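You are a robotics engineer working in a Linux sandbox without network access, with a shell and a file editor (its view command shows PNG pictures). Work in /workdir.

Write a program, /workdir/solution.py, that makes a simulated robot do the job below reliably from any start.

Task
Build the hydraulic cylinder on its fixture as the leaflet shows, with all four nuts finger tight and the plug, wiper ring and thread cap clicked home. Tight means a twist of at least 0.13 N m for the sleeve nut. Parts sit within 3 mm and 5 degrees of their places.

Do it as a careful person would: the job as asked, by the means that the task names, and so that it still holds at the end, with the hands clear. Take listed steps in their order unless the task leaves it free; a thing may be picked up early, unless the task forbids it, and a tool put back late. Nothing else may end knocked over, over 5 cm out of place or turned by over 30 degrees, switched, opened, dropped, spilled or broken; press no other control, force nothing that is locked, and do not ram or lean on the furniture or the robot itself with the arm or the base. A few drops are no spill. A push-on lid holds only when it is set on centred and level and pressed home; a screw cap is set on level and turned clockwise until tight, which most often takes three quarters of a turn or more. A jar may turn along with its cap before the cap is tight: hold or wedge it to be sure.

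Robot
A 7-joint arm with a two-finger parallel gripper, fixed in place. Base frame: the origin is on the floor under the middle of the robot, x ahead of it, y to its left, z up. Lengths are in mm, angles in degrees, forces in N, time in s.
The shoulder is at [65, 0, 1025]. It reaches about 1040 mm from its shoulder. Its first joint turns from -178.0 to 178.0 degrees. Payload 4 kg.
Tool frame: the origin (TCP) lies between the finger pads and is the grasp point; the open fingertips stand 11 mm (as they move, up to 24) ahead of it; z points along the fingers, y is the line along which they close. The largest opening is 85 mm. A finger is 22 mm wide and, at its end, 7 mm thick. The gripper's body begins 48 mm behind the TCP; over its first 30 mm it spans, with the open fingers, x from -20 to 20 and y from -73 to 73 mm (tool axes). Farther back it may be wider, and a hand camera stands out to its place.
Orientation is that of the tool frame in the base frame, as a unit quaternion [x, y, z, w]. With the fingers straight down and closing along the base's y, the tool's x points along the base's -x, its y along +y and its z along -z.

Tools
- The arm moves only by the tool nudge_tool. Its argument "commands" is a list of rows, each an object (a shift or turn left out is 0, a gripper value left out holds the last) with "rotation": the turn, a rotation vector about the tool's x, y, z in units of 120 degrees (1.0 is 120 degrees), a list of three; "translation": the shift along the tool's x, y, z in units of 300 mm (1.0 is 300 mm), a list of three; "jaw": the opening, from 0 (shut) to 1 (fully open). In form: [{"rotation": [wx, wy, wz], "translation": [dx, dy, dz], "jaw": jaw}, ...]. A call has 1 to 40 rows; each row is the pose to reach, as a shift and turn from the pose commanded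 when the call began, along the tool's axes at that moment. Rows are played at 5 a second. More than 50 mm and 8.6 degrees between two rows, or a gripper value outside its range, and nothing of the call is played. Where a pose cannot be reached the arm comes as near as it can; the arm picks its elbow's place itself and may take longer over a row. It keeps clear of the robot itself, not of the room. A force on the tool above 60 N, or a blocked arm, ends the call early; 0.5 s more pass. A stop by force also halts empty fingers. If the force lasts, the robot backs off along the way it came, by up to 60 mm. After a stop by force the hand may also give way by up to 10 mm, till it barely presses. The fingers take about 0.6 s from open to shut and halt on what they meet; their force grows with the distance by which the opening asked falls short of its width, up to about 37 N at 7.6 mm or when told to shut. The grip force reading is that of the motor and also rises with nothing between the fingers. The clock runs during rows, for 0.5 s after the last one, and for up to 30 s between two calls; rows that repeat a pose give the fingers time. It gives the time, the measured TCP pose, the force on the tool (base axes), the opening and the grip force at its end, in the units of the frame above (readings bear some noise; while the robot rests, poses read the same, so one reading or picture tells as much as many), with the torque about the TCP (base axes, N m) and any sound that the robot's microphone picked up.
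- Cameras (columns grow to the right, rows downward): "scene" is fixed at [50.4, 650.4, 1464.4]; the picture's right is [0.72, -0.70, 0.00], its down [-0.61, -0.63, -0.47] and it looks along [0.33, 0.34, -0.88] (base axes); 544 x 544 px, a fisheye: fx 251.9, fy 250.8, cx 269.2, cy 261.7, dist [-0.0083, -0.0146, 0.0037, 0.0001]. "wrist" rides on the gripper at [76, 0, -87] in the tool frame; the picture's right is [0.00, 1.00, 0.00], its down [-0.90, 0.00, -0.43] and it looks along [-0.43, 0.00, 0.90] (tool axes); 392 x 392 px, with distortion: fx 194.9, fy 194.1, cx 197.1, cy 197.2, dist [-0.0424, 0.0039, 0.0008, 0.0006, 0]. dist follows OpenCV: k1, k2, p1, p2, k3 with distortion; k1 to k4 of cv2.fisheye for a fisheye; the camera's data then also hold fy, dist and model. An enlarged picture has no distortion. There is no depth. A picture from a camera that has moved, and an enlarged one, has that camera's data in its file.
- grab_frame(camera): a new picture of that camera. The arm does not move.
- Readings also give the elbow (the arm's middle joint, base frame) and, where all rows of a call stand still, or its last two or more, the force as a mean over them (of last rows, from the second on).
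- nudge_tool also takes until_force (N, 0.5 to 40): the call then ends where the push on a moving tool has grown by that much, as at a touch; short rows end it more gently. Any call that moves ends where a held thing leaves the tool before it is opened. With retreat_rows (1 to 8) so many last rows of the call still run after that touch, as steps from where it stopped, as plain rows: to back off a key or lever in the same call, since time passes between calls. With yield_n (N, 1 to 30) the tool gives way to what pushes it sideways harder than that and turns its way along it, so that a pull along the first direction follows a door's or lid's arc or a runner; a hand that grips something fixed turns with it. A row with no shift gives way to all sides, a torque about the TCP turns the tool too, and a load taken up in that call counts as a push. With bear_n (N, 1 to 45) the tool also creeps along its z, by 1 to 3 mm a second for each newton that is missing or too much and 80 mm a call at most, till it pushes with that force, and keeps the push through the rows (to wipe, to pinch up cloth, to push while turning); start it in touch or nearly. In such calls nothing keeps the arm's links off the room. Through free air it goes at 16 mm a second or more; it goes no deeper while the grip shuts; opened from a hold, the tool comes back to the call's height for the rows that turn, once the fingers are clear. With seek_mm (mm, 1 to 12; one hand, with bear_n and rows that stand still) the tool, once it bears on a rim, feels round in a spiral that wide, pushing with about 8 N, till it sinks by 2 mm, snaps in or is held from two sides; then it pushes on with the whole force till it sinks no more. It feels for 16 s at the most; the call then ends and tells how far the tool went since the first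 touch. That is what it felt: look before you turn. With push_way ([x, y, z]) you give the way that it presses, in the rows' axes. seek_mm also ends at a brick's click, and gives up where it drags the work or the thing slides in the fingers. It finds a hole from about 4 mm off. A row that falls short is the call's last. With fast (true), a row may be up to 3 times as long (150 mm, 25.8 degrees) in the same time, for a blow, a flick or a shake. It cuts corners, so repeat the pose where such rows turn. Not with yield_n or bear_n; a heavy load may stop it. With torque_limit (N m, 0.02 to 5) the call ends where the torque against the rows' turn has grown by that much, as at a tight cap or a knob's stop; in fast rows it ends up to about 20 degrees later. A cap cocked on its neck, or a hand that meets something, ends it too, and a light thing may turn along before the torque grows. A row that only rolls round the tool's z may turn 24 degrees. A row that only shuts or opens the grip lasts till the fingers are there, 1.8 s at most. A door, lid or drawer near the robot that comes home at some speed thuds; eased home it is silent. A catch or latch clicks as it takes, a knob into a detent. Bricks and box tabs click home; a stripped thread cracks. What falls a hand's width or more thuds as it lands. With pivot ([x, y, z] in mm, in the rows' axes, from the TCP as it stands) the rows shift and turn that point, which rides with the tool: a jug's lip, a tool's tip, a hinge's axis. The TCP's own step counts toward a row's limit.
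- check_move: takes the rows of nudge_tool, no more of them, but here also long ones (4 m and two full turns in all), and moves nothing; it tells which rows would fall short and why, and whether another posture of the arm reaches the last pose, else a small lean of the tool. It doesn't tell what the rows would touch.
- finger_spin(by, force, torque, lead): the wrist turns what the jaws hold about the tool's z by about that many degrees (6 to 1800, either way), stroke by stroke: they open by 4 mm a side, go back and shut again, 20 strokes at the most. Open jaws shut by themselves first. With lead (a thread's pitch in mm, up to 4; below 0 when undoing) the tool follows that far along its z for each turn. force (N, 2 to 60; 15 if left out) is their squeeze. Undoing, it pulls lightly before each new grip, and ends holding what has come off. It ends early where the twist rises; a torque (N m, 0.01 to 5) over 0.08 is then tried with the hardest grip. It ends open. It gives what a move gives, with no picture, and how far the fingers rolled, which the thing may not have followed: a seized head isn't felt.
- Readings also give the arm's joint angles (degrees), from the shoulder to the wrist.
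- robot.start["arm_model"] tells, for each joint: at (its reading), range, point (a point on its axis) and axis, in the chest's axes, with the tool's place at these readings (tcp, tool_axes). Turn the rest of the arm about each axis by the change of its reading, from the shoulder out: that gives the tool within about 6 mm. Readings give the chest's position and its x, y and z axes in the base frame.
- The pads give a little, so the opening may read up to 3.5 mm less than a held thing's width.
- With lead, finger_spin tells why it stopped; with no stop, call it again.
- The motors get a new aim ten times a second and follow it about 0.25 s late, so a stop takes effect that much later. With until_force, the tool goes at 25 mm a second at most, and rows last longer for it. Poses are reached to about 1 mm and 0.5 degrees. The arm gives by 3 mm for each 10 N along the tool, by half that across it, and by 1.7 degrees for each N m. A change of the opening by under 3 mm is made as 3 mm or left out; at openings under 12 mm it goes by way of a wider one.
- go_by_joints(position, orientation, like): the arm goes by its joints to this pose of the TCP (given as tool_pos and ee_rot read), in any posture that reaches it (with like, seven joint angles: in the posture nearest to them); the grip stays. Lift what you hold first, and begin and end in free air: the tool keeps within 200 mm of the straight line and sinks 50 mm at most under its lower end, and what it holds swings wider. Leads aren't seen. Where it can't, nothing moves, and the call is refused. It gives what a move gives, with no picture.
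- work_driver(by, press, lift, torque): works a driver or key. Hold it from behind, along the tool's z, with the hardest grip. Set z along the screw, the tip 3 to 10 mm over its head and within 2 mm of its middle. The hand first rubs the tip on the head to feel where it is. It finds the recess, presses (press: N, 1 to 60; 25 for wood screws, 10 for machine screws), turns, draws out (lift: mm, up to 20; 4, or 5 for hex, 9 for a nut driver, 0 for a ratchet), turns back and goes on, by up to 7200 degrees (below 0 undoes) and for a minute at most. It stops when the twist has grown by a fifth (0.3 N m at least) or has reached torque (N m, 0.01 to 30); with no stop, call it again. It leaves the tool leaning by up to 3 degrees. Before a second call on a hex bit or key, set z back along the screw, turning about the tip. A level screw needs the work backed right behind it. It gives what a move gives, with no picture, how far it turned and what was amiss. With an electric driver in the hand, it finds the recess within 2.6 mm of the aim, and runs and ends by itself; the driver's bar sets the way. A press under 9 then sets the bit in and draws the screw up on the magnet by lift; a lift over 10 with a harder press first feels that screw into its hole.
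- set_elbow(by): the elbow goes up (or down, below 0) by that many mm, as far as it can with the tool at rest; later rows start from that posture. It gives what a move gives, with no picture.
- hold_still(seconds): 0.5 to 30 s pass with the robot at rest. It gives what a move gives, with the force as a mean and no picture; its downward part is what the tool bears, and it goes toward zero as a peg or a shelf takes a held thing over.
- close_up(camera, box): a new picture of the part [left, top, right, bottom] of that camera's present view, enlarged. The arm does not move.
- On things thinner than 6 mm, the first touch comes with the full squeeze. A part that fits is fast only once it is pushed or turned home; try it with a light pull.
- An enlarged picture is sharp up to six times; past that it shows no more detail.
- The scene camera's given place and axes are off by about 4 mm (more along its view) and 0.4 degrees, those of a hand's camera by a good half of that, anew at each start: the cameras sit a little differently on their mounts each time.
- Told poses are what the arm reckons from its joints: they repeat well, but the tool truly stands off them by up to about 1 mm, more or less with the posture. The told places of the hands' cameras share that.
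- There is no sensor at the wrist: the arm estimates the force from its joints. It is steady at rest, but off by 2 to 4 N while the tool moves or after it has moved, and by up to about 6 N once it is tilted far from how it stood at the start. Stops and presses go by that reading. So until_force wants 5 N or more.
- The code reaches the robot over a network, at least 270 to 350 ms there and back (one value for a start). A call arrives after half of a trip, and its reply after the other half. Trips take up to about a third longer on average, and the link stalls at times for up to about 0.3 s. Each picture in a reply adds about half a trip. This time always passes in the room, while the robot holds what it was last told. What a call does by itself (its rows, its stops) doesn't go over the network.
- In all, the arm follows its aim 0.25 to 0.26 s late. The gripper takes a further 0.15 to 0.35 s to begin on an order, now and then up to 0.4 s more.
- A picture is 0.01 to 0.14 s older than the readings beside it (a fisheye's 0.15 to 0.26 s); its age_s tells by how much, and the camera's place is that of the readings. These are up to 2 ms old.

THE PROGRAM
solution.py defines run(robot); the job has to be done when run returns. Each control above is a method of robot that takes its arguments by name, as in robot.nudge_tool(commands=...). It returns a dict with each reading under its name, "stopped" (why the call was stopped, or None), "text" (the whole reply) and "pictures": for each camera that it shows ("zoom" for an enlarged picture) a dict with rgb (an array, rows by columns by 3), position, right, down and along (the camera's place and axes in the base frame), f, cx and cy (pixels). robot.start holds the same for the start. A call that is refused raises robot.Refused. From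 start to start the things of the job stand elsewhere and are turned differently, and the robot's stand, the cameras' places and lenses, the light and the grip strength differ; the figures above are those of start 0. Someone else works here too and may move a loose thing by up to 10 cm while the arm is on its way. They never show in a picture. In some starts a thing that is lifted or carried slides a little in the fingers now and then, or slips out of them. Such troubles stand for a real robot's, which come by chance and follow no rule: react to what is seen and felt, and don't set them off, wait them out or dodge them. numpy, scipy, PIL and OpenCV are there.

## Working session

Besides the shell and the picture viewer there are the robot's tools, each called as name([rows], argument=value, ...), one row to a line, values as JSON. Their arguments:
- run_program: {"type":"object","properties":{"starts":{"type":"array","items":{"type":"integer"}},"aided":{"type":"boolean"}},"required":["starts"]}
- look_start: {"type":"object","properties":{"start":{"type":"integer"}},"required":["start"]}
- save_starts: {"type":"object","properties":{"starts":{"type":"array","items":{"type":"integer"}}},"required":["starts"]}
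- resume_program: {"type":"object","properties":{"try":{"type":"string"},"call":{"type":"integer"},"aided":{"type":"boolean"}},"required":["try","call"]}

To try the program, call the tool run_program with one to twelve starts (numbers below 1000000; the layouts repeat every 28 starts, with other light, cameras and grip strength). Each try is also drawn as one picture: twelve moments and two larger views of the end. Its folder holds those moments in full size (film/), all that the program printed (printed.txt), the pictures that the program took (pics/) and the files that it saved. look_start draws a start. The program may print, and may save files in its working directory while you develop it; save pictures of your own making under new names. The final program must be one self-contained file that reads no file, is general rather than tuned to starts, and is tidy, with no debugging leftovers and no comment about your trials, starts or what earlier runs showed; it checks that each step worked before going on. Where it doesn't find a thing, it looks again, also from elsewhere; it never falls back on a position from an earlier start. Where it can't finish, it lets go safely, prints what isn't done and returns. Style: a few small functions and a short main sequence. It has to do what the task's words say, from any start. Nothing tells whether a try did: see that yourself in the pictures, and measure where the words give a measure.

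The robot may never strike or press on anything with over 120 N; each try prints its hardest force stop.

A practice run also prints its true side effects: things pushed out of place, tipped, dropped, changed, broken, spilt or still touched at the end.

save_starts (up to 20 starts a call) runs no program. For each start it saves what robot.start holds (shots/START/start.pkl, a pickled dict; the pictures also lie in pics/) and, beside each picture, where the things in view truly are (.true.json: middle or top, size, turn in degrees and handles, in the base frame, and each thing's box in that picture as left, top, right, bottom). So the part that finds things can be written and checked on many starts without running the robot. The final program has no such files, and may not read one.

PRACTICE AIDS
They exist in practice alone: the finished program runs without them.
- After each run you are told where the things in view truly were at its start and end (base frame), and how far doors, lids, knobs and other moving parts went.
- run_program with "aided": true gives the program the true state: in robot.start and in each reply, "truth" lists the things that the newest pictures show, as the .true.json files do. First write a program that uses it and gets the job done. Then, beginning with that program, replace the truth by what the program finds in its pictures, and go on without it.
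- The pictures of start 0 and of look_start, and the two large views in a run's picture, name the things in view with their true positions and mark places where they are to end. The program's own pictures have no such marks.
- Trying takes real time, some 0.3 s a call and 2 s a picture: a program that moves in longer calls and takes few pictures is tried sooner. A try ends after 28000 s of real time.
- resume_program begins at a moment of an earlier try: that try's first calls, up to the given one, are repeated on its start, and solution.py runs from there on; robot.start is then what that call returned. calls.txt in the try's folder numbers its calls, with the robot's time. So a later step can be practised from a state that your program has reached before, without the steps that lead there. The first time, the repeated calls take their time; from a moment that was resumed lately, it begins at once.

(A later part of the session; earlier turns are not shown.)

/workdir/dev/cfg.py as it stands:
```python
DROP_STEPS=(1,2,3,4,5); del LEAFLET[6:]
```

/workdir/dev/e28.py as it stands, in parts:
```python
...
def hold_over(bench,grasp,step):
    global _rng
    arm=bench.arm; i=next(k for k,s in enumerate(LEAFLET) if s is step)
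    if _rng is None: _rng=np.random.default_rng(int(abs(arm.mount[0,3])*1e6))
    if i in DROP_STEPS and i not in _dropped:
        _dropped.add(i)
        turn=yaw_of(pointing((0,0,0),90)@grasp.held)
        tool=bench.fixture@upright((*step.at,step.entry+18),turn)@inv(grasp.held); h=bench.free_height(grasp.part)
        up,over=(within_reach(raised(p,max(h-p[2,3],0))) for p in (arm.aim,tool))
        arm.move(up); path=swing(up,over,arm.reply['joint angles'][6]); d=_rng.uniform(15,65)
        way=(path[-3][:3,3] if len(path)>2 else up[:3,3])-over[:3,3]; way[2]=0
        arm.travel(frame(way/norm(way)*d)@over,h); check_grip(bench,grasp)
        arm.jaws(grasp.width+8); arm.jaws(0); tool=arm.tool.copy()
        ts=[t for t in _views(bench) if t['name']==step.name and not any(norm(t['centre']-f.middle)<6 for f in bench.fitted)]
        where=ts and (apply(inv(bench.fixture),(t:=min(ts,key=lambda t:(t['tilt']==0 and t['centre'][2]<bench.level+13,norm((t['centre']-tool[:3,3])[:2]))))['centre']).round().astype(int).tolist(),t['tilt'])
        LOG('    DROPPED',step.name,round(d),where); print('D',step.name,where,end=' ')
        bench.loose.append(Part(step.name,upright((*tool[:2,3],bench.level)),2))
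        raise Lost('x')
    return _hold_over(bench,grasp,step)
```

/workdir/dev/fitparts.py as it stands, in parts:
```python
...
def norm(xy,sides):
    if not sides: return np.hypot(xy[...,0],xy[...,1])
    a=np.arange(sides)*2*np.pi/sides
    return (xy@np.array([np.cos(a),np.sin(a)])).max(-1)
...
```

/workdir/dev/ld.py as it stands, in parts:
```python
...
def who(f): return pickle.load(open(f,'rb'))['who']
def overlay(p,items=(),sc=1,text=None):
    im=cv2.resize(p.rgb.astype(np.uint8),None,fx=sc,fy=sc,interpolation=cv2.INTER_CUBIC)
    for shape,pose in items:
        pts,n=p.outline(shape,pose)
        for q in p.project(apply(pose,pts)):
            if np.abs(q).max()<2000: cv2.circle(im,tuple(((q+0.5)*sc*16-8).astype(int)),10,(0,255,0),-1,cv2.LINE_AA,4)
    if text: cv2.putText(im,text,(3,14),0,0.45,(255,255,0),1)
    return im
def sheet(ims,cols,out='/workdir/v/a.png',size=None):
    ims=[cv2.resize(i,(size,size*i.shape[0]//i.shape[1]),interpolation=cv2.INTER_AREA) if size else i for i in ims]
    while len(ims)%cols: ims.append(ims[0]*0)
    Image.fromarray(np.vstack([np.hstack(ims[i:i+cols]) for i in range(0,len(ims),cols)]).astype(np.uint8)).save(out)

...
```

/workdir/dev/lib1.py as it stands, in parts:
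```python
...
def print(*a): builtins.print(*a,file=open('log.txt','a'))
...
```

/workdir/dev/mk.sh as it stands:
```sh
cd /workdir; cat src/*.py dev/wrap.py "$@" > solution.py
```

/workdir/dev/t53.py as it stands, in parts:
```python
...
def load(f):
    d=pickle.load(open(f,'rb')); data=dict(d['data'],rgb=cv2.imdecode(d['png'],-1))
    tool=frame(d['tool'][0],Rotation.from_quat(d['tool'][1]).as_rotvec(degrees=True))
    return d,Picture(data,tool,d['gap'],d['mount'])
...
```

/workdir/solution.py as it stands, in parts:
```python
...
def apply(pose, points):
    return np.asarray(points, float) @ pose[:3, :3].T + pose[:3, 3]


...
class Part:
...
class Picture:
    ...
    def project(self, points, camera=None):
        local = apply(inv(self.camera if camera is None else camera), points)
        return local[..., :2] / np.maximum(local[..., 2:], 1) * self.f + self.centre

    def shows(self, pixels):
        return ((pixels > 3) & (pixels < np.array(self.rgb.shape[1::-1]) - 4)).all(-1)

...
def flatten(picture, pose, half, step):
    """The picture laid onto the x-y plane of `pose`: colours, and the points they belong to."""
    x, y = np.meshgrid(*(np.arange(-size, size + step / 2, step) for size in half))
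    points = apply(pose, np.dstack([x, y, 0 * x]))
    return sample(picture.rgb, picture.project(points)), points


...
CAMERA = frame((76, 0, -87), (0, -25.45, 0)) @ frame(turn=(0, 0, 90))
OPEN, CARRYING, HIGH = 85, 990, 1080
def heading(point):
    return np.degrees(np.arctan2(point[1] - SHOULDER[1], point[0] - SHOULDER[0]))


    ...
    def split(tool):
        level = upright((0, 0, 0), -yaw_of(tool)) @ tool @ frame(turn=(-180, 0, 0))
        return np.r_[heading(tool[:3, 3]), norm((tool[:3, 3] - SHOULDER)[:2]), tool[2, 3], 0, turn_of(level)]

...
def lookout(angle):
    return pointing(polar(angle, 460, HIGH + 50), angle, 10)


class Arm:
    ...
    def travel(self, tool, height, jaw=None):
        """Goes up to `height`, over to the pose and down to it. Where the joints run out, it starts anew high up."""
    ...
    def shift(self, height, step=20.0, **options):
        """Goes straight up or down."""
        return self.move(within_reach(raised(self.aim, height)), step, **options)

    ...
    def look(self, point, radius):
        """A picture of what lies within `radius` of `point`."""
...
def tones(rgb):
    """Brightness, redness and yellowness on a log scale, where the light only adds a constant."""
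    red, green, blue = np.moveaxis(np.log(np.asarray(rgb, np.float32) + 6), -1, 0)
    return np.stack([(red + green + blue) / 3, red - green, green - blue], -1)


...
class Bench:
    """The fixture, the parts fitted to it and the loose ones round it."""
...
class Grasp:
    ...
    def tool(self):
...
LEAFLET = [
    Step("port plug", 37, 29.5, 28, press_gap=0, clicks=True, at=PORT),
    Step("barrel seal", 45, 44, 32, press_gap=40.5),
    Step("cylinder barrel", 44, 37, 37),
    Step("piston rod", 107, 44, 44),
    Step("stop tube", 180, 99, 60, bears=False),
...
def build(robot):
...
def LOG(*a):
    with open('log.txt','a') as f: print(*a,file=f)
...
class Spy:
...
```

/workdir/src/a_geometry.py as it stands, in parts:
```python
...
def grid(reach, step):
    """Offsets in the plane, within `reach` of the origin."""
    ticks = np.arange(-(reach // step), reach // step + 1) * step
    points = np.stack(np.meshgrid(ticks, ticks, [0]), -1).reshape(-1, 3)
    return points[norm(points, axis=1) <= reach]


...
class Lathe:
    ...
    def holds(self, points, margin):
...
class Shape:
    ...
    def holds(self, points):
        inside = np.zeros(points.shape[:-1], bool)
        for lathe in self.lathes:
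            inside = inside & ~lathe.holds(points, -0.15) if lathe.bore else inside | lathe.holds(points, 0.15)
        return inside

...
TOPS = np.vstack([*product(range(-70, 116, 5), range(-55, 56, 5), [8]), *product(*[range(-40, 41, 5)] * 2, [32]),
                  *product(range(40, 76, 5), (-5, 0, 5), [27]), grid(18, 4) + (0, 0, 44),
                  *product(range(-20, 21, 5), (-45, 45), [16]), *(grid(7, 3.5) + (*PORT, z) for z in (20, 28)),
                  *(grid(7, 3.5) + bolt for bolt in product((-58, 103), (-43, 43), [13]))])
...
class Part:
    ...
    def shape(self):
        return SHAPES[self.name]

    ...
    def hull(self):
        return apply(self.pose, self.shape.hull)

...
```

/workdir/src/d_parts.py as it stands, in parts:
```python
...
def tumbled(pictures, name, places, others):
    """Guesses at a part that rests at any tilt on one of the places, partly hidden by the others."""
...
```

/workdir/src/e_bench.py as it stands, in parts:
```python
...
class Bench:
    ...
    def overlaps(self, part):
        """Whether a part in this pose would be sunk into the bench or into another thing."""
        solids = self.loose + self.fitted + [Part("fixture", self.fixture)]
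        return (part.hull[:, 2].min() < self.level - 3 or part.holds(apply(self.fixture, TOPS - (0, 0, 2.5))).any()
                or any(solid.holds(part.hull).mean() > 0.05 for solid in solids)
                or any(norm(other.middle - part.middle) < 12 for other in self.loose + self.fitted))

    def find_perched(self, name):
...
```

```bash
cd /workdir && cat > dev/mkres.py <<'E'
# usage: mkres.py RUN CALL LASTSTEP  -> dev/res.py
import sys,glob,pickle,numpy as np
run,call,last=sys.argv[1],int(sys.argv[2]),int(sys.argv[3])
f=[f for f in sorted(glob.glob(f'/workdir/runs/{run}/p*.pk')) if int(f[-7:-3])<=call][-1]
d=pickle.load(open(f,'rb'))
model=pickle.load(open(f"/workdir/shots/{int(run.split('start')[1])%28}/start.pkl",'rb'))['arm_model']
open('/workdir/dev/res.py','w').write(f'''
N0={call}
def _search(arm):
    arm.mount=np.array({d['mount'].tolist()}); fx=np.array({d['fixture'].tolist()})
    arm.shift(max(HIGH-arm.tool[2,3],0)); arm.travel(lookout(heading(fx[:3,3])),HIGH,OPEN)
    picture=arm.look(apply(arm.tool@CAMERA,(0,0,500)),600); rgb,points=flatten(picture,fx,(250,150),5)
    return fx,np.median(tones(rgb[picture.shows(picture.project(points))]),0)[1:]
search_fixture=_search; measure_fixture=lambda arm,fx: fx
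_survey=Bench.survey
def _s(self,wanted):
    if not self.surveys: self.fitted=[Part(n,np.array(p)) for n,p in {[(n,p.tolist()) for n,p in d['fitted']]}]
    _survey(self,wanted)
Bench.survey=_s
del LEAFLET[{last}:]; del LEAFLET[:{len(d['fitted'])}]
def run(robot):
    global SPY
    SPY=Spy(robot); SPY.start.setdefault('arm_model',{ {k:np.array(v).tolist() for k,v in model.items()} })
    try: build(SPY)
    except Exception: LOG('FAILED CRASH',_tb.format_exc()); print('CRASH')
''')
print(f,len(d['fitted']))
E
python3 dev/mkres.py 055_start9 124 5 && sh dev/mk.sh dev/aid.py dev/res.py && python3 -m py_compile solution.py; for r in 054_start1 053_start13 054_start24 054_start6 053_start27; do echo $r; grep -B2 DROPPED runs/$r/log.txt | cut -c1-70 | grep -v close_up; done
```

```text
/workdir/runs/055_start9/p0121.pk 3
054_start1
84 186.9 nudge_ travel<face<_views<hold_over<set_on {'commands': 17, '
    DROPPED barrel seal 54 ([-35, -27, 29], 45)
053_start13
57 131.7 nudge_ travel<face<_views<hold_over<set_on {'commands': 17, '
    DROPPED port plug 50 ([131, 33, 10], 65)
--
164 356.2 nudge_ travel<face<_views<hold_over<set_on {'commands': 17, 
    DROPPED barrel seal 30 ([-29, -37, 29], 42)
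054_start24
87 189.8 nudge_ travel<face<_views<hold_over<set_on {'commands': 17, '
    DROPPED barrel seal 61 ([-116, -68, 9], 165)
--
158 331.0 nudge_ travel<face<_views<hold_over<set_on {'commands': 17, 
    DROPPED cylinder barrel 62 ([-175, 201, 24], 90)
--
271 620.5 nudge_ travel<face<_views<hold_over<set_on {'commands': 17, 
    DROPPED piston rod 18 ([-83, 66, 14], 96)
--
362 917.6 nudge_ travel<face<_views<hold_over<set_on {'commands': 17, 
    DROPPED stop tube 34 ([-7, -80, 15], 90)
054_start6
86 195.8 nudge_ travel<face<_views<hold_over<set_on {'commands': 17, '
    DROPPED barrel seal 36 ([-100, 28, 3], 0)
--
143 312.7 nudge_ travel<face<_views<hold_over<set_on {'commands': 17, 
    DROPPED cylinder barrel 63 ([96, -95, 25], 90)
--
222 490.6 nudge_ travel<face<_views<hold_over<set_on {'commands': 17, 
    DROPPED piston rod 49 ([-162, -10, 15], 96)
053_start27
71 162.3 nudge_ travel<face<_views<hold_over<set_on {'commands': 17, '
    DROPPED port plug 16 ([358, -59, 11], 90)
--
188 423.8 nudge_ travel<face<_views<hold_over<set_on {'commands': 17, 
    DROPPED barrel seal 26 ([-17, 0, 43], 161)
```

resume_program(try="055_start9", call=124, aided=true)

```text
start 9: the program ran to its end; ended at 726 s after 137 calls; force stops 0; side effects: none; picture: runs/057_start9/film.png
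truly, at the start (base frame, mm): barrel seal middle [186.0, 560.0, 754.0], turned -67.0 degrees; cylinder barrel middle [61.0, 562.0, 775.0], turned -77.0 degrees; piston rod middle [317.0, 329.0, 808.0], turned 114.0 degrees; stop tube middle [408.0, 542.0, 751.0], turned 80.0 degrees; gland bush middle [297.0, 684.0, 749.0], turned -1.0 degrees; head cap middle [531.0, 143.0, 754.0], turned -39.0 degrees; sleeve nut middle [275.0, 374.0, 750.0], turned 116.0 degrees; sleeve nut middle [361.0, 194.0, 750.0], turned -104.0 degrees; sleeve nut middle [223.0, 357.0, 750.0], turned -89.0 degrees; sleeve nut middle [429.0, 259.0, 750.0], turned -102.0 degrees; wiper ring middle [580.0, 419.0, 745.0], turned -94.0 degrees; port plug middle [580.0, 273.0, 750.0], turned -51.0 degrees; thread cap middle [507.0, 346.0, 749.0], turned 0.0 degrees
truly, at the end (base frame, mm): barrel seal middle [354.0, 439.0, 774.0], turned -96.0 degrees; cylinder barrel middle [353.0, 438.0, 812.0], turned -120.0 degrees; piston rod middle [353.0, 438.0, 852.0], turned 29.0 degrees; stop tube middle [353.0, 439.0, 811.0], turned 84.0 degrees; gland bush middle [297.0, 684.0, 749.0], turned -1.0 degrees; head cap middle [531.0, 143.0, 754.0], turned -39.0 degrees; sleeve nut middle [275.0, 374.0, 750.0], turned 116.0 degrees; sleeve nut middle [361.0, 194.0, 750.0], turned -104.0 degrees; sleeve nut middle [223.0, 357.0, 750.0], turned -89.0 degrees; sleeve nut middle [429.0, 259.0, 750.0], turned -102.0 degrees; wiper ring middle [580.0, 419.0, 745.0], turned -94.0 degrees; port plug middle [411.0, 381.0, 779.0], turned -36.0 degrees; thread cap middle [507.0, 346.0, 749.0], turned 0.0 degrees; seal rest middle [186.0, 561.0, 746.0], turned -67.0 degrees; cylinder leaflet middle [568.0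, 706.0, 873.0], turned -38.0 degrees
The cylinder is built.
```

```bash
cd /workdir && grep "^    " runs/057_start9/log.txt | head -24 | cut -c1-150; python3 dev/mkres.py 054_start1 85 2 && sh dev/mk.sh dev/aid.py dev/res.py
```

```text
    FIX [353.55, 438.76, 739.68] -45.01 [-0.09, -0.36, 2.03] [-0.13, 0.1, 0.11]
    perched piston rod None true None
    FALSE wiper ring 0 0.37
    FALSE piston rod 96 0.17
    perched piston rod ([48.0, -21.0, 32.0], 79, np.float64(0.77)) true (79, [0.4, -0.1, -0.7])
    plan piston rod 79 turn -4 lean 0 0 w 38.8 0 False 0.0 r 500 -7.8
    sight piston rod [-0.5, -0.2, -0.0] 0.71
    put [0.0, 0.1, -0.4] 79
    measured piston rod [(0, 0.26), (96, 0.54)] true (91, [1.1, 0.7, -4.5]) at [-154.0, 59.0, 14.0]
    plan piston rod 96 turn -59 lean 50 -96 w 15.8 0 False 0.0 r 632 11.4
    sight piston rod [-0.0, 0.1, 0.0] 0.58
    put [0.4, 0.0, 0.9] 0
    measured piston rod [(0, 0.85), (96, 0.11)] true (0, [0.2, 0.4, -0.3]) at [-149.0, 61.0, 68.0]
    plan piston rod 0 turn 4 lean 0 0 w 15.8 0 False 0 r 631 12.0
    sight piston rod [-0.2, -0.4, -0.0] 0.76
    refit piston rod [-0.01, -0.06, -0.02] 0.86
    HELD piston rod [-0.8, -1.2, 0.6] tilt 0 0 slid 0.7 0.72
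    lowered piston rod [0.0, 0.1, 44.3]
    locate piston rod [0.1, 0.3, 1.1] 0.85
    TRUE piston rod [0.1, -0.9, 44.3] tilt 0
    measured stop tube [(0, 0.76), (90, 0.3)] true (0, [0.5, 0.7, -0.3]) at [-35.0, 112.0, 11.0]
    plan stop tube 0 turn -12 lean 0 0 w 29.3 0 False 0 r 645 11.9
    sight stop tube [-0.3, -0.4, 0.0] 0.62
    refit stop tube [0.21, -0.04, 0.02] 0.92
/workdir/runs/054_start1/p0085.pk 1
```

resume_program(try="054_start1", call=84, aided=true)

```text
start 1: the program ran to its end; ended at 458 s after 105 calls; force stops 0; side effects: none; picture: runs/058_start1/film.png
truly, at the start (base frame, mm): barrel seal middle [302.0, 387.0, 754.0], turned -64.0 degrees; cylinder barrel middle [298.0, 620.0, 775.0], turned 49.0 degrees; piston rod middle [180.0, 656.0, 808.0], turned 162.0 degrees; stop tube middle [411.0, 261.0, 751.0], turned -26.0 degrees; gland bush middle [485.0, 592.0, 749.0], turned 24.0 degrees; head cap middle [617.0, 527.0, 754.0], turned 13.0 degrees; sleeve nut middle [700.0, 251.0, 750.0], turned -61.0 degrees; sleeve nut middle [807.0, 266.0, 750.0], turned -80.0 degrees; sleeve nut middle [582.0, 187.0, 750.0], turned -148.0 degrees; wiper ring middle [755.0, 376.0, 745.0], turned -150.0 degrees; port plug middle [608.0, 328.0, 750.0], turned -85.0 degrees; thread cap middle [609.0, 238.0, 749.0], turned 151.0 degrees
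truly, at the end (base frame, mm): barrel seal middle [495.0, 439.0, 775.0], turned -123.0 degrees; cylinder barrel middle [298.0, 620.0, 775.0], turned 49.0 degrees; piston rod middle [180.0, 656.0, 808.0], turned 162.0 degrees; stop tube middle [411.0, 261.0, 751.0], turned -26.0 degrees; gland bush middle [485.0, 592.0, 749.0], turned 24.0 degrees; head cap middle [617.0, 527.0, 754.0], turned 13.0 degrees; sleeve nut middle [700.0, 251.0, 750.0], turned -61.0 degrees; sleeve nut middle [807.0, 266.0, 750.0], turned -80.0 degrees; sleeve nut middle [422.0, 520.0, 750.0], turned -94.0 degrees; sleeve nut middle [582.0, 187.0, 750.0], turned -148.0 degrees; wiper ring middle [755.0, 376.0, 745.0], turned -150.0 degrees; port plug middle [553.0, 381.0, 779.0], turned -70.0 degrees; thread cap middle [609.0, 238.0, 749.0], turned 151.0 degrees; seal rest middle [302.0, 387.0, 746.0], turned -64.0 degrees; cylinder leaflet middle [775.0, 616.0, 873.0], turned -45.0 degrees
The cylinder is built.
```

```bash
cd /workdir && grep "^    " runs/058_start1/log.txt | head -30 | cut -c1-150; python3 dev/mkres.py 054_start6 223 4 && sh dev/mk.sh dev/aid.py dev/res.py
```

```text
    FIX [494.88, 438.54, 739.68] -44.96 [-0.32, 2.82, -1.74] [-0.02, 0.22, 0.02]
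    perched barrel seal ([-35.0, -27.0, 29.0], 47, np.float64(0.71)) true (45, [0.6, 0.3, -0.2])
    plan barrel seal 47 turn -107 lean -24 0 w 7.6 -3 False 0 r 592 -20.0
    sight barrel seal [-0.4, 0.2, 0.0] 0.48
    put [-0.1, 0.6, 0.2] 0
    measured barrel seal [(0, 0.73), (0, 0.28), (16, 0.48), (22, 0.39), (28, 0.33)] true (0, [0.6, 0.2, 0.2]) at [157.0, -119.0, 3.0]
    plan barrel seal 0 turn 3 lean 0 0 w 7.6 0 False 0 r 522 12.0
    sight barrel seal [-0.5, -0.5, -0.0] 0.64
    refit barrel seal [0.25, -0.15, -0.03] 0.71
    HELD barrel seal [-0.7, -0.1, -0.1] tilt 1 0 slid 0.2 0.68
    lowered barrel seal [-0.3, -0.7, 43.1]
    pressed barrel seal 10.2 4.5 False SPREAD
    pressed barrel seal 12.4 2.3 False SPREAD
    pressed barrel seal 21.7 0.8 False 
    TRUE barrel seal [-0.2, 0.4, 32.8] tilt 0
/workdir/runs/054_start6/p0223.pk 3
```

resume_program(try="054_start6", call=222, aided=true)

```text
start 6: the program ran to its end; ended at 788 s after 96 calls; force stops 0; side effects: none; picture: runs/059_start6/film.png
truly, at the start (base frame, mm): barrel seal middle [214.0, 470.0, 754.0], turned -39.0 degrees; cylinder barrel middle [253.0, 386.0, 775.0], turned -65.0 degrees; piston rod middle [71.0, 594.0, 808.0], turned -39.0 degrees; stop tube middle [164.0, 397.0, 751.0], turned 47.0 degrees; gland bush middle [170.0, 629.0, 749.0], turned 9.0 degrees; head cap middle [291.0, 572.0, 754.0], turned -35.0 degrees; sleeve nut middle [272.0, 306.0, 750.0], turned -47.0 degrees; sleeve nut middle [537.0, 174.0, 750.0], turned 54.0 degrees; sleeve nut middle [459.0, 218.0, 750.0], turned -149.0 degrees; sleeve nut middle [650.0, 391.0, 750.0], turned 104.0 degrees; wiper ring middle [362.0, 206.0, 745.0], turned -86.0 degrees; port plug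 middle [513.0, 471.0, 750.0], turned -24.0 degrees; thread cap middle [492.0, 242.0, 749.0], turned -169.0 degrees
truly, at the end (base frame, mm): barrel seal middle [389.0, 404.0, 775.0], turned 23.0 degrees; cylinder barrel middle [389.0, 404.0, 812.0], turned 78.0 degrees; piston rod middle [389.0, 404.0, 852.0], turned -26.0 degrees; stop tube middle [164.0, 397.0, 751.0], turned 47.0 degrees; gland bush middle [170.0, 629.0, 749.0], turned 9.0 degrees; head cap middle [291.0, 572.0, 754.0], turned -34.0 degrees; sleeve nut middle [272.0, 306.0, 750.0], turned -47.0 degrees; sleeve nut middle [537.0, 174.0, 750.0], turned 54.0 degrees; sleeve nut middle [459.0, 218.0, 750.0], turned -149.0 degrees; sleeve nut middle [650.0, 391.0, 750.0], turned 104.0 degrees; wiper ring middle [348.0, 152.0, 745.0], turned -87.0 degrees; port plug middle [447.0, 345.0, 779.0], turned -40.0 degrees; thread cap middle [492.0, 242.0, 749.0], turned -169.0 degrees; seal rest middle [214.0, 470.0, 746.0], turned -39.0 degrees; cylinder leaflet middle [683.0, 557.0, 873.0], turned -49.0 degrees
the piston rod slipped out; trying again
The cylinder is built.
```

```bash
cd /workdir && grep "^    " runs/059_start6/log.txt | head -30 | cut -c1-150; python3 dev/mkres.py 054_start24 363 5 && sh dev/mk.sh dev/aid.py dev/res.py
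```

```text
    FIX [388.2, 402.71, 739.38] -44.9 [-2.54, 1.74, 4.19] [0.26, -0.07, 0.07]
    measured piston rod [(0, 0.21), (96, 0.65)] true (96, [0.0, -0.5, -0.8]) at [-161.0, -10.0, 14.0]
    plan piston rod 96 turn 76 lean 0 0 w 15.8 0 False 0.0 r 550 -3.4
    sight piston rod [0.3, -0.2, -0.0] 0.59
    LOST the piston rod slipped out
    measured piston rod [(0, 0.28), (96, 0.65)] true (96, [-0.7, -0.7, -0.7]) at [-169.0, 0.0, 14.0]
    plan piston rod 96 turn 81 lean 0 0 w 38.8 0 False 0.0 r 562 -5.1
    sight piston rod [-0.2, -0.2, -0.0] 0.74
    put [0.1, 0.6, -0.1] 96
    measured piston rod [(0, 0.3), (96, 0.61)] true (96, [-0.6, -0.3, -0.8]) at [210.0, 61.0, 14.0]
    plan piston rod 96 turn 91 lean -40 96 w 15.8 0 False 0.0 r 599 11.1
    sight piston rod [0.9, -1.2, 0.0] 0.67
    put [0.5, -0.4, 0.6] 0
    measured piston rod [(0, 0.79), (96, 0.1)] true (0, [-1.1, -0.1, -0.7]) at [211.0, 60.0, 68.0]
    plan piston rod 0 turn 3 lean 0 0 w 15.8 0 False 0 r 598 12.0
    sight piston rod [0.1, -0.4, -0.0] 0.7
    refit piston rod [0.04, 0.04, -0.01] 0.83
    HELD piston rod [0.4, -0.4, 0.0] tilt 0 0 slid 0.6 0.65
    lowered piston rod [-0.2, 0.7, 43.7]
    locate piston rod [-0.4, -0.1, -1.3] 0.75
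    TRUE piston rod [-0.3, 1.5, 44.6] tilt 0
/workdir/runs/054_start24/p0363.pk 4
```

resume_program(try="054_start24", call=362, aided=true)

```text
start 24: the program ran to its end; ended at 1089 s after 80 calls; force stops 0; side effects: none; picture: runs/060_start24/film.png
truly, at the start (base frame, mm): barrel seal middle [427.0, 464.0, 754.0], turned -109.0 degrees; cylinder barrel middle [542.0, 467.0, 775.0], turned -132.0 degrees; piston rod middle [533.0, 576.0, 808.0], turned 146.0 degrees; stop tube middle [331.0, 301.0, 751.0], turned -2.0 degrees; gland bush middle [712.0, 423.0, 749.0], turned 108.0 degrees; head cap middle [373.0, 212.0, 754.0], turned -164.0 degrees; sleeve nut middle [713.0, 20.0, 750.0], turned 80.0 degrees; sleeve nut middle [400.0, 2.0, 750.0], turned -45.0 degrees; sleeve nut middle [498.0, 131.0, 750.0], turned 114.0 degrees; sleeve nut middle [615.0, 236.0, 750.0], turned -68.0 degrees; wiper ring middle [482.0, 68.0, 745.0], turned -31.0 degrees; port plug middle [544.0, -14.0, 750.0], turned -72.0 degrees; thread cap middle [456.0, -15.0, 749.0], turned -8.0 degrees
truly, at the end (base frame, mm): barrel seal middle [510.0, 310.0, 774.0], turned 112.0 degrees; cylinder barrel middle [510.0, 310.0, 812.0], turned -83.0 degrees; piston rod middle [510.0, 310.0, 852.0], turned 168.0 degrees; stop tube middle [510.0, 310.0, 811.0], turned -51.0 degrees; gland bush middle [712.0, 419.0, 749.0], turned 107.0 degrees; head cap middle [373.0, 212.0, 754.0], turned -164.0 degrees; sleeve nut middle [713.0, 20.0, 750.0], turned 80.0 degrees; sleeve nut middle [400.0, 2.0, 750.0], turned -45.0 degrees; sleeve nut middle [498.0, 131.0, 750.0], turned 114.0 degrees; sleeve nut middle [615.0, 236.0, 750.0], turned -68.0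 degrees; wiper ring middle [482.0, 68.0, 745.0], turned -31.0 degrees; port plug middle [510.0, 228.0, 779.0], turned -72.0 degrees; thread cap middle [456.0, -15.0, 749.0], turned -8.0 degrees; seal rest middle [427.0, 464.0, 746.0], turned -108.0 degrees; cylinder leaflet middle [867.0, 209.0, 873.0], turned -92.0 degrees
the stop tube slipped out; trying again
The cylinder is built.
```

```bash
cd /workdir && grep "^    " runs/060_start24/log.txt | head -14 | cut -c1-150; grep -B3 "LOST" runs/060_start24/log.txt runs/059_start6/log.txt -h | cut -c1-260; cat > dev/t60.py <<'E'
exec(open('/workdir/dev/ld.py').read())
fs=[f for f in sorted(glob.glob('/workdir/runs/057_start9/p*.pk')) if 'find_perched' in who(f)]
ps=[load(f) for f in fs[:4]]; fx=ps[0].fixture; print(fs)
b=Bench.__new__(Bench); b.fixture=fx; b.level=fx[2,3]; b.fitted=ps[0].fitted; b.loose=[]
places = np.vstack([grid(135, 3) + (20, 0, 0), grid(110, 3) + (20, 0, 8), grid(60, 3) + (0, 0, 32)])
gs=tumbled(ps,'piston rod',apply(fx,places),b.fitted+[Part('fixture',fx)])
for k,p in sorted(enumerate(gs),key=lambda o:-o[1].score)[:6]: print(k,round(p.score,2),round(p.tilt),apply(inv(fx),p.middle).round(),b.overlaps(p))
print([(round(p.tilt),*apply(inv(fx),p.middle).round().astype(int).tolist()) for p in gs[:30]])
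E
python3 dev/t60.py
```

```text
    FIX [510.95, 309.6, 739.78] -90.16 [-1.7, 0.34, -1.15] [0.18, 0.23, 0.04]
    measured stop tube [(0, 0.19), (90, 0.73)] true (90, [1.1, -0.2, -0.4]) at [-7.0, -79.0, 15.0]
    plan stop tube 90 turn 135 lean -24 0 w 29.3 0 False 0.0 r 489 4.5
    sight stop tube [0.6, 0.9, -0.0] 0.56
    put [0.8, 0.7, 0.1] 90
    measured stop tube [(0, 0.26), (90, 0.81)] true (90, [1.1, -0.9, -0.4]) at [210.0, 118.0, 15.0]
    plan stop tube 90 turn 90 lean 50 -90 w 29.3 0 False 0.0 r 577 11.1
    sight stop tube [0.1, 0.2, -0.0] 0.65
    put [-0.1, -0.2, 0.3] 0
    measured stop tube [(0, 0.72), (90, 0.32)] true None at [210.0, 120.0, 11.0]
    plan stop tube 0 turn 6 lean 0 0 w 29.3 0 False 0 r 579 11.9
    sight stop tube [-0.1, -0.1, 0.0] 0.65
    LOST the stop tube slipped out
    measured stop tube [(0, 0.81), (90, 0.31)] true (180, [1.0, -1.5, -0.2]) at [198.0, 112.0, 11.0]
421 1046.6 nudge_ jaws<take<fetch<set_on<fit_part {'commands': 3, 'd': [0.0, -0.0, 0.0], 'jaw': 0.0} p[629.9, 99.6, 774.6] yaw17.2 z[ 0.  -0.1] F[0.2, 0.3, 0.4] T[-0.23, 0.05, 0.05] g29.5/41.4 j[16, 53, 11, 77, -11, 52, 15]  ['mean force: [0.09, 0.14, 0.39]']
422 close_up look<look_at<take<fetch<set_on<fit_part {'camera': 'wrist', 'box': [148, 177, 248, 277]}
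423 1049.5 nudge_ take<fetch<set_on<fit_part<build {'commands': 6, 'd': [-0.0, 0.0, -60.0], 'jaw': -1.0} p[630.5, 100.3, 833.3] yaw17.2 z[0.1 0.2] F[-0.7, 0.9, -0.6] T[-0.04, -0.15, 0.18] g0.0/30.0 j[17, 48, 13, 74, -12, 59, 16] stopped in row 6: the held thin
    LOST the stop tube slipped out
--
266 632.6 nudge_ jaws<take<fetch<set_on<fit_part {'commands': 3, 'd': [-0.0, 0.0, 0.0], 'jaw': 0.0} p[267.5, 509.4, 772.7] yaw144.0 z[0.2 0.2] F[0.2, 0.0, 3.8] T[-0.13, -0.1, -0.12] g16.0/50.7 j[64, 50, -7, 84, 8, 47, 70]  ['mean force: [0.04, -0.34, 4.17]']
267 close_up look<look_at<take<fetch<set_on<fit_part {'camera': 'wrist', 'box': [64, 93, 338, 367]}
268 635.4 nudge_ take<fetch<set_on<fit_part<build {'commands': 6, 'd': [0.0, 0.2, -60.0], 'jaw': -1.0} p[267.0, 508.7, 832.5] yaw144.0 z[0.2 0.2] F[0.0, 1.5, -2.0] T[-0.34, 0.06, -0.12] g0.0/37.6 j[64, 45, -7, 81, 6, 54, 72] stopped in row 6: the held thing le
    LOST the piston rod slipped out
['/workdir/runs/057_start9/p0161.pk', '/workdir/runs/057_start9/p0163.pk', '/workdir/runs/057_start9/p0166.pk', '/workdir/runs/057_start9/p0168.pk', '/workdir/runs/057_start9/p0186.pk', '/workdir/runs/057_start9/p0189.pk', '/workdir/runs/057_start9/p0192.pk', '/workdir/runs/057_start9/p0194.pk']
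4 0.73 79 [ 48. -21.  32.] True
2 0.47 20 [-14. -15.  77.] True
0 0.46 22 [ 11. -15.  77.] True
3 0.37 19 [-14.  15.  77.] True
46 0.33 128 [ 36. -45.  53.] True
37 0.32 131 [48. 27. 55.] True
[(22, 11, -15, 77), (14, 11, 6, 78), (20, -14, -15, 77), (19, -14, 15, 77), (79, 48, -21, 32), (8, 4, 2, 78), (27, 23, -4, 76), (15, 12, -5, 79), (15, -14, 3, 78), (13, -8, 10, 77), (27, 23, 6, 78), (24, 15, -20, 70), (18, 2, -19, 77), (25, -19, -8, 78), (32, -21, -20, 77), (10, -4, -10, 79), (19, -14, 20, 70), (33, -3, 29, 74), (29, 22, -1, 70), (27, 20, 15, 75), (19, -17, -15, 71), (14, -6, 10, 69), (34, -3, 27, 70), (24, -18, 8, 77), (27, -22, -10, 69), (26, -8, -20, 70), (18, 10, 14, 78), (123, -39, -32, 71), (22, -19, 10, 70), (30, 26, -14, 75)]
```

```bash
cd /workdir && cat >> dev/t60.py <<'E'
p=gs[4]; print(p.hull[:,2].min()-b.level, p.holds(apply(fx,TOPS-(0,0,2.5))).sum(), Part('fixture',fx).holds(p.hull).mean(), (TOPS)[p.holds(apply(fx,TOPS-(0,0,2.5)))])
E
python3 dev/t60.py | tail -3
```

```text
-0.2932088530413921 3 0.005928853754940711 [[ 40. -30.  32.]
 [ 40. -25.  32.]
 [ 40. -20.  32.]]
```

```bash
cd /workdir && python3 - <<'E'
def sub(f,a,b):
    s=open(f).read(); assert s.count(a)==1,(f,a,s.count(a)); open(f,'w').write(s.replace(a,b))
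sub('src/e_bench.py','''        solids = self.loose + self.fitted + [Part("fixture", self.fixture)]
        return (part.hull[:, 2].min() < self.level - 3 or part.holds(apply(self.fixture, TOPS - (0, 0, 2.5))).any()
                or any(solid.holds(part.hull).mean() > 0.05 for solid in solids)
                or any(norm(other.middle - part.middle) < 12 for other in self.loose + self.fitted))
''','''        others, tops = self.loose + self.fitted, apply(self.fixture, TOPS - (0, 0, 2.5))
        return (part.hull[:, 2].min() < self.level - 3 or all(part.holds(tops + play).any() for play in grid(2, 2))
                or any(other.holds(part.hull).mean() > 0.08 for other in others + [Part("fixture", self.fixture)])
                or any(norm(other.middle - part.middle) < 12 for other in others if other.score > part.score - 0.15))
''')
sub('dev/e28.py','d=_rng.uniform(15,65)','d=_rng.uniform(15,90)')
E
echo "DROP_STEPS=(4,5,6,8,10,11,12)" > dev/cfg.py; sh dev/mk.sh dev/aid.py dev/e28.py dev/cfg.py dev/main.py; python3 -m py_compile solution.py
```

```text
(no output)
```

run_program(starts=[3,7,12,15,19,26], aided=true)

```text
start 3: the program ran to its end; ended at 1013 s after 460 calls; force stops 0; side effects: cy stop was dropped, not set down; cy gland was dropped, not set down; cy head was dropped, not set down; picture: runs/061_start3/film.png
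truly, at the start (base frame, mm): barrel seal middle [292.0, 383.0, 754.0], turned -69.0 degrees; cylinder barrel middle [126.0, 710.0, 775.0], turned -129.0 degrees; piston rod middle [125.0, 503.0, 808.0], turned 140.0 degrees; stop tube middle [219.0, 784.0, 751.0], turned -110.0 degrees; gland bush middle [351.0, 677.0, 749.0], turned -107.0 degrees; head cap middle [469.0, 578.0, 754.0], turned 163.0 degrees; sleeve nut middle [444.0, 235.0, 750.0], turned 26.0 degrees; sleeve nut middle [694.0, 318.0, 750.0], turned -58.0 degrees; sleeve nut middle [608.0, 466.0, 750.0], turned -122.0 degrees; sleeve nut middle [677.0, 236.0, 750.0], turned -118.0 degrees; wiper ring middle [554.0, 504.0, 745.0], turned 20.0 degrees; port plug middle [712.0, 409.0, 750.0], turned 167.0 degrees; thread cap middle [391.0, 316.0, 749.0], turned 2.0 degrees
truly, at the end (base frame, mm): cylinder barrel middle [424.0, 439.0, 812.0], turned 178.0 degrees; piston rod middle [424.0, 439.0, 852.0], turned 96.0 degrees; gland bush middle [424.0, 439.0, 848.0], turned 14.0 degrees; head cap middle [423.0, 755.0, 754.0], turned 43.0 degrees; sleeve nut middle [444.0, 235.0, 750.0], turned 26.0 degrees; sleeve nut middle [694.0, 318.0, 750.0], turned -58.0 degrees; sleeve nut middle [608.0, 466.0, 750.0], turned -122.0 degrees; sleeve nut middle [677.0, 236.0, 750.0], turned -118.0 degrees; wiper ring middle [554.0, 504.0, 745.0], turned 20.0 degrees; port plug middle [482.0, 381.0, 779.0], turned 30.0 degrees; thread cap middle [391.0, 316.0, 749.0], turned 2.0 degrees; seal rest middle [292.0, 383.0, 746.0], turned -69.0 degrees
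the fingers did not close on the port plug; trying again
D stop tube ([-116, -11, 12], 0) x; trying again
D gland bush ([-120, 86, 10], 0) x; trying again
D head cap ([-226, 221, 15], 0) x; trying again
Stopped: the head cap was not found. Not done: head cap, sleeve nut, sleeve nut, sleeve nut, sleeve nut, wiper ring, thread cap, tidying up.

start 7: the program ran to its end; ended at 1805 s after 620 calls; force stops 0; side effects: cy nut2 on the floor; cy stop was dropped, not set down; cy gland was dropped, not set down; cy head was dropped, not set down; picture: runs/061_start7/film.png
truly, at the start (base frame, mm): barrel seal middle [215.0, 485.0, 754.0], turned -17.0 degrees; cylinder barrel middle [212.0, 625.0, 775.0], turned 40.0 degrees; piston rod middle [354.0, 617.0, 808.0], turned -139.0 degrees; stop tube middle [327.0, 417.0, 751.0], turned 174.0 degrees; gland bush middle [240.0, 742.0, 749.0], turned -114.0 degrees; head cap middle [654.0, 94.0, 754.0], turned 34.0 degrees; sleeve nut middle [528.0, 306.0, 750.0], turned 80.0 degrees; sleeve nut middle [432.0, 238.0, 750.0], turned 142.0 degrees; sleeve nut middle [482.0, 605.0, 750.0], turned 140.0 degrees; sleeve nut middle [743.0, 406.0, 750.0], turned 145.0 degrees; wiper ring middle [429.0, 315.0, 745.0], turned 27.0 degrees; port plug middle [727.0, 161.0, 750.0], turned 107.0 degrees; thread cap middle [542.0, 183.0, 749.0], turned 129.0 degrees; seal rest middle [215.0, 485.0, 746.0], turned -17.0 degrees
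truly, at the end (base frame, mm): barrel seal middle [460.0, 474.0, 774.0], turned -95.0 degrees; cylinder barrel middle [459.0, 474.0, 812.0], turned 11.0 degrees; piston rod middle [459.0, 474.0, 852.0], turned -154.0 degrees; head cap middle [460.0, 474.0, 870.0], turned 135.0 degrees; sleeve nut middle [417.0, 474.0, 883.0], turned -135.0 degrees; sleeve nut middle [502.0, 474.0, 883.0], turned -75.0 degrees; sleeve nut middle [459.0, 432.0, 883.0], turned -76.0 degrees; wiper ring middle [429.0, 315.0, 745.0], turned 27.0 degrees; thread cap middle [542.0, 183.0, 749.0], turned 129.0 degrees; seal rest middle [211.0, 486.0, 746.0], turned -24.0 degrees
D stop tube ([-143, -196, 14], 90) x; trying again
D gland bush ([47, 4, 39], 10) x; trying again
D head cap ([273, 100, 14], 0) x; trying again
D sleeve nut ([-504, 35, -731], 90) x; trying again
Stopped: the sleeve nut was not found. Not done: sleeve nut, wiper ring, thread cap, tidying up.

start 12: the program ran to its end; ended at 1036 s after 448 calls; force stops 0; side effects: cy head is still touched; cy head was dropped, not set down; cy stop was dropped, not set down; cy gland was dropped, not set down; picture: runs/061_start12/film.png
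truly, at the start (base frame, mm): barrel seal middle [265.0, 548.0, 754.0], turned -35.0 degrees; cylinder barrel middle [70.0, 603.0, 775.0], turned 163.0 degrees; piston rod middle [198.0, 588.0, 808.0], turned -73.0 degrees; stop tube middle [363.0, 596.0, 751.0], turned 140.0 degrees; gland bush middle [309.0, 671.0, 749.0], turned 15.0 degrees; head cap middle [419.0, 225.0, 754.0], turned -141.0 degrees; sleeve nut middle [479.0, 303.0, 750.0], turned 80.0 degrees; sleeve nut middle [224.0, 459.0, 750.0], turned -78.0 degrees; sleeve nut middle [446.0, 132.0, 750.0], turned 94.0 degrees; sleeve nut middle [457.0, 468.0, 750.0], turned -179.0 degrees; wiper ring middle [554.0, 362.0, 745.0], turned 84.0 degrees; thread cap middle [558.0, 284.0, 749.0], turned -110.0 degrees
truly, at the end (base frame, mm): cylinder barrel middle [353.0, 439.0, 812.0], turned 118.0 degrees; piston rod middle [354.0, 439.0, 852.0], turned -106.0 degrees; gland bush middle [354.0, 439.0, 847.0], turned -50.0 degrees; sleeve nut middle [479.0, 303.0, 750.0], turned 80.0 degrees; sleeve nut middle [224.0, 459.0, 750.0], turned -78.0 degrees; sleeve nut middle [446.0, 132.0, 750.0], turned 94.0 degrees; sleeve nut middle [457.0, 468.0, 750.0], turned -179.0 degrees; wiper ring middle [554.0, 362.0, 745.0], turned 84.0 degrees; port plug middle [411.0, 381.0, 779.0], turned 104.0 degrees; thread cap middle [558.0, 284.0, 749.0], turned -110.0 degrees; cylinder leaflet middle [585.0, 642.0, 873.0], turned -46.0 degrees
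D stop tube ([-48, 187, 12], 0) x; trying again
D gland bush ([-349, 1, 9], 180) x; trying again
D head cap ([108, -383, -654], 47) x; trying again
Stopped: the head cap was not found. Not done: head cap, sleeve nut, sleeve nut, sleeve nut, sleeve nut, wiper ring, thread cap, tidying up.

start 15: the program ran to its end; ended at 974 s after 429 calls; force stops 0; side effects: none; picture: runs/061_start15/film.png
truly, at the start (base frame, mm): barrel seal middle [180.0, 618.0, 754.0], turned -62.0 degrees; cylinder barrel middle [480.0, 598.0, 775.0], turned 121.0 degrees; piston rod middle [130.0, 675.0, 808.0], turned 171.0 degrees; gland bush middle [269.0, 511.0, 749.0], turned 69.0 degrees; head cap middle [603.0, 390.0, 754.0], turned -69.0 degrees; sleeve nut middle [370.0, 306.0, 750.0], turned 78.0 degrees; sleeve nut middle [535.0, 518.0, 750.0], turned 11.0 degrees; sleeve nut middle [277.0, 589.0, 750.0], turned 2.0 degrees; sleeve nut middle [464.0, 355.0, 750.0], turned -177.0 degrees; wiper ring middle [557.0, 312.0, 745.0], turned 45.0 degrees; port plug middle [568.0, 243.0, 750.0], turned 55.0 degrees; seal rest middle [180.0, 618.0, 746.0], turned -62.0 degrees
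truly, at the end (base frame, mm): cylinder barrel middle [389.0, 545.0, 812.0], turned 118.0 degrees; piston rod middle [389.0, 545.0, 852.0], turned 125.0 degrees; gland bush middle [389.0, 546.0, 848.0], turned 103.0 degrees; head cap middle [438.0, 338.0, 757.0], turned -163.0 degrees; sleeve nut middle [535.0, 518.0, 750.0], turned 11.0 degrees; sleeve nut middle [465.0, 356.0, 750.0], turned -177.0 degrees; wiper ring middle [557.0, 312.0, 745.0], turned 45.0 degrees; port plug middle [447.0, 487.0, 779.0], turned 71.0 degrees; thread cap middle [603.0, 588.0, 749.0], turned -36.0 degrees; cylinder leaflet middle [636.0, 741.0, 873.0], turned -42.0 degrees
the cylinder barrel is not where it was; trying again
the stop tube slipped out; trying again
D gland bush ([23, -125, 10], 0) x; trying again
the gland bush slipped out; trying again
D head cap ([181, -112, 18], 167) x; trying again
Stopped: the head cap was not found. Not done: head cap, sleeve nut, sleeve nut, sleeve nut, sleeve nut, wiper ring, thread cap, tidying up.

start 19: the program ran to its end; ended at 1696 s after 608 calls; force stops 0; side effects: cy nut2 on the floor; cy stop was dropped, not set down; cy head was dropped, not set down; cy gland was dropped, not set down; picture: runs/061_start19/film.png
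truly, at the start (base frame, mm): barrel seal middle [237.0, 474.0, 754.0], turned -13.0 degrees; cylinder barrel middle [331.0, 279.0, 775.0], turned 96.0 degrees; piston rod middle [352.0, 634.0, 808.0], turned 96.0 degrees; stop tube middle [148.0, 611.0, 751.0], turned -74.0 degrees; gland bush middle [187.0, 346.0, 749.0], turned -79.0 degrees; head cap middle [542.0, 371.0, 754.0], turned -37.0 degrees; sleeve nut middle [335.0, 556.0, 750.0], turned 63.0 degrees; sleeve nut middle [606.0, 144.0, 750.0], turned 88.0 degrees; sleeve nut middle [247.0, 311.0, 750.0], turned 168.0 degrees; sleeve nut middle [502.0, 163.0, 750.0], turned -139.0 degrees; wiper ring middle [449.0, 303.0, 745.0], turned 68.0 degrees; port plug middle [491.0, 240.0, 750.0], turned -65.0 degrees; thread cap middle [587.0, 286.0, 749.0], turned -179.0 degrees
truly, at the end (base frame, mm): barrel seal middle [354.0, 439.0, 774.0], turned -90.0 degrees; cylinder barrel middle [354.0, 439.0, 812.0], turned 97.0 degrees; piston rod middle [354.0, 439.0, 852.0], turned 76.0 degrees; head cap middle [353.0, 439.0, 871.0], turned -135.0 degrees; sleeve nut middle [311.0, 439.0, 883.0], turned -136.0 degrees; sleeve nut middle [353.0, 396.0, 883.0], turned -75.0 degrees; sleeve nut middle [396.0, 439.0, 883.0], turned 44.0 degrees; wiper ring middle [449.0, 303.0, 745.0], turned 68.0 degrees; port plug middle [411.0, 381.0, 779.0], turned -50.0 degrees; thread cap middle [587.0, 286.0, 749.0], turned -179.0 degrees; cylinder leaflet middle [503.0, 746.0, 873.0], turned -47.0 degrees; seal rest middle [237.0, 474.0, 746.0], turned -13.0 degrees
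the piston rod slipped out; trying again
D stop tube ([-338, -188, 11], 0) x; trying again
D gland bush [] x; trying again
D head cap ([289, -1, 14], 0) x; trying again
the sleeve nut slipped out; trying again
D sleeve nut ([45, -211, 9], 90) x; trying again
the sleeve nut slipped out; trying again
Stopped: the sleeve nut was not found. Not done: sleeve nut, wiper ring, thread cap, tidying up.

start 26: the program ran to its end; ended at 725 s after 287 calls; force stops 0; side effects: cy stop on the floor; picture: runs/061_start26/film.png
truly, at the start (base frame, mm): barrel seal middle [136.0, 590.0, 754.0], turned -23.0 degrees; cylinder barrel middle [284.0, 746.0, 775.0], turned -167.0 degrees; piston rod middle [150.0, 777.0, 808.0], turned 108.0 degrees; stop tube middle [101.0, 449.0, 751.0], turned 169.0 degrees; gland bush middle [21.0, 678.0, 749.0], turned 24.0 degrees; head cap middle [481.0, 281.0, 754.0], turned -165.0 degrees; sleeve nut middle [290.0, 317.0, 750.0], turned -93.0 degrees; sleeve nut middle [391.0, 362.0, 750.0], turned 164.0 degrees; sleeve nut middle [302.0, 374.0, 750.0], turned -60.0 degrees; sleeve nut middle [272.0, 253.0, 750.0], turned -59.0 degrees; wiper ring middle [459.0, 502.0, 745.0], turned -40.0 degrees; port plug middle [602.0, 353.0, 750.0], turned 84.0 degrees; thread cap middle [615.0, 233.0, 749.0], turned 97.0 degrees; seal rest middle [136.0, 590.0, 746.0], turned -23.0 degrees
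truly, at the end (base frame, mm): cylinder barrel middle [318.0, 474.0, 812.0], turned 157.0 degrees; piston rod middle [318.0, 474.0, 852.0], turned 62.0 degrees; gland bush middle [21.0, 678.0, 749.0], turned 24.0 degrees; head cap middle [481.0, 281.0, 754.0], turned -165.0 degrees; sleeve nut middle [290.0, 317.0, 750.0], turned -93.0 degrees; sleeve nut middle [302.0, 374.0, 750.0], turned -60.0 degrees; sleeve nut middle [272.0, 253.0, 750.0], turned -59.0 degrees; wiper ring middle [459.0, 502.0, 745.0], turned -40.0 degrees; seal rest middle [136.0, 590.0, 746.0], turned -23.0 degrees
D stop tube ([-623, 145, -725], 90) x; trying again
Stopped: the stop tube was not found. Not done: stop tube, gland bush, head cap, sleeve nut, sleeve nut, sleeve nut, sleeve nut, wiper ring, thread cap, tidying up.
```

```bash
cd /workdir && for s in 3 15; do grep "^    " runs/061_start$s/log.txt | sed -n '/DROPPED head/,$p' | cut -c1-150 | head -14; done; grep "^    " runs/061_start19/log.txt | sed -n '/DROPPED sleeve/,$p' | cut -c1-150 | head -14; grep "^    " runs/061_start7/log.txt | sed -n '/DROPPED gland/,$p' | cut -c1-150 | head -8; cat > dev/t61.py <<'E'
exec(open('/workdir/dev/ld.py').read())
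ims=[]
for s,c in ((3,(423,755,754)),(15,(438,338,757))):
    got=[]
    for f in sorted(glob.glob(f'/workdir/runs/061_start{s}/p*.pk'))[::-1][:40]:
        p=load(f); q=p.project(np.array(c,float))
        if 'inspect' in p.who and p.shows(q): got.append((norm(q-p.rgb.shape[0]/2),f,p))
    for _,f,p in sorted(got,key=lambda g:g[0])[:3]: ims.append(overlay(p,text=f[-8:]))
sheet(ims,3,'/workdir/dev/m61.png',420)
E
python3 dev/t61.py
```

```text
    DROPPED head cap 75 ([-226, 221, 15], 0)
    LOST x
    FALSE head cap 180 0.2
    FALSE head cap 90 0.45
    perched head cap None true None
    perched head cap None true None
    FALSE head cap 180 0.24
    perched head cap None true None
    DROPPED head cap 27 ([181, -112, 18], 167)
    LOST x
    measured head cap [(0, 0.22), (90, 0.08), (180, 0.29)] true (167, [-2.6, -1.8, -3.5]) at [180.0, -115.0, 14.0]
    perched head cap None true None
    FALSE head cap 0 0.25
    measured head cap [(0, 0.23), (90, 0.08), (180, 0.3)] true (167, [-2.9, -1.9, -3.5]) at [180.0, -115.0, 14.0]
    perched head cap None true None
    measured head cap [(0, 0.24), (90, 0.1), (180, 0.29)] true (167, [-2.7, -2.1, -3.5]) at [180.0, -115.0, 14.0]
    perched head cap None true None
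    FALSE head cap 90 0.25
    measured head cap [(0, 0.23), (90, 0.1), (180, 0.29)] true (167, [-2.7, -2.0, -3.5]) at [180.0, -115.0, 14.0]
    DROPPED sleeve nut 85 ([45, -211, 9], 90)
    LOST x
    measured sleeve nut [(0, 0.8), (90, 0.17)] true (0, [1.1, 0.5, -0.3]) at [-95.0, 70.0, 10.0]
    plan sleeve nut 0 turn 29 lean -12 0 w 17 0 False 0 r 621 6.1
    sight sleeve nut [-0.7, -0.5, -0.0] 0.96
    put [0.1, -0.4, -0.1] 0
    measured sleeve nut [(0, 0.6), (90, 0.26)] true (0, [1.0, 0.6, -0.3]) at [-240.0, -119.0, 10.0]
    plan sleeve nut 0 turn -30 lean 0 0 w 17 0 False 0 r 526 11.7
    sight sleeve nut [-0.8, -0.8, -0.0] 0.86
    refit sleeve nut [0.08, -0.39, -0.01] 0.71
    HELD sleeve nut [0.0, 0.8, -0.2] tilt 0 0 slid 0.5 0.56
    lowered sleeve nut [-30.0, -31.0, 140.3]
    locate sleeve nut [0.1, -0.3, 1.6] 0.72
    TRUE sleeve nut [-29.9, -30.3, 133.3] tilt 0
    DROPPED gland bush 54 ([47, 4, 39], 10)
    LOST x
    FALSE gland bush 90 0.26
    perched gland bush ([48.0, 5.0, 40.0], 10, np.float64(0.8)) true (10, [0.6, -0.0, 0.6])
    plan gland bush 10 turn 92 lean 40 0 w 48.8 0 False 0 r 622 -3.0
    sight gland bush [0.3, 0.1, -0.0] 0.71
    put [0.0, 0.3, 1.0] 0
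    measured gland bush [(0, 0.52), (90, 0.16), (180, 0.21)] true (0, [-0.1, -1.5, -0.9]) at [271.0, -30.0, 9.0]
```

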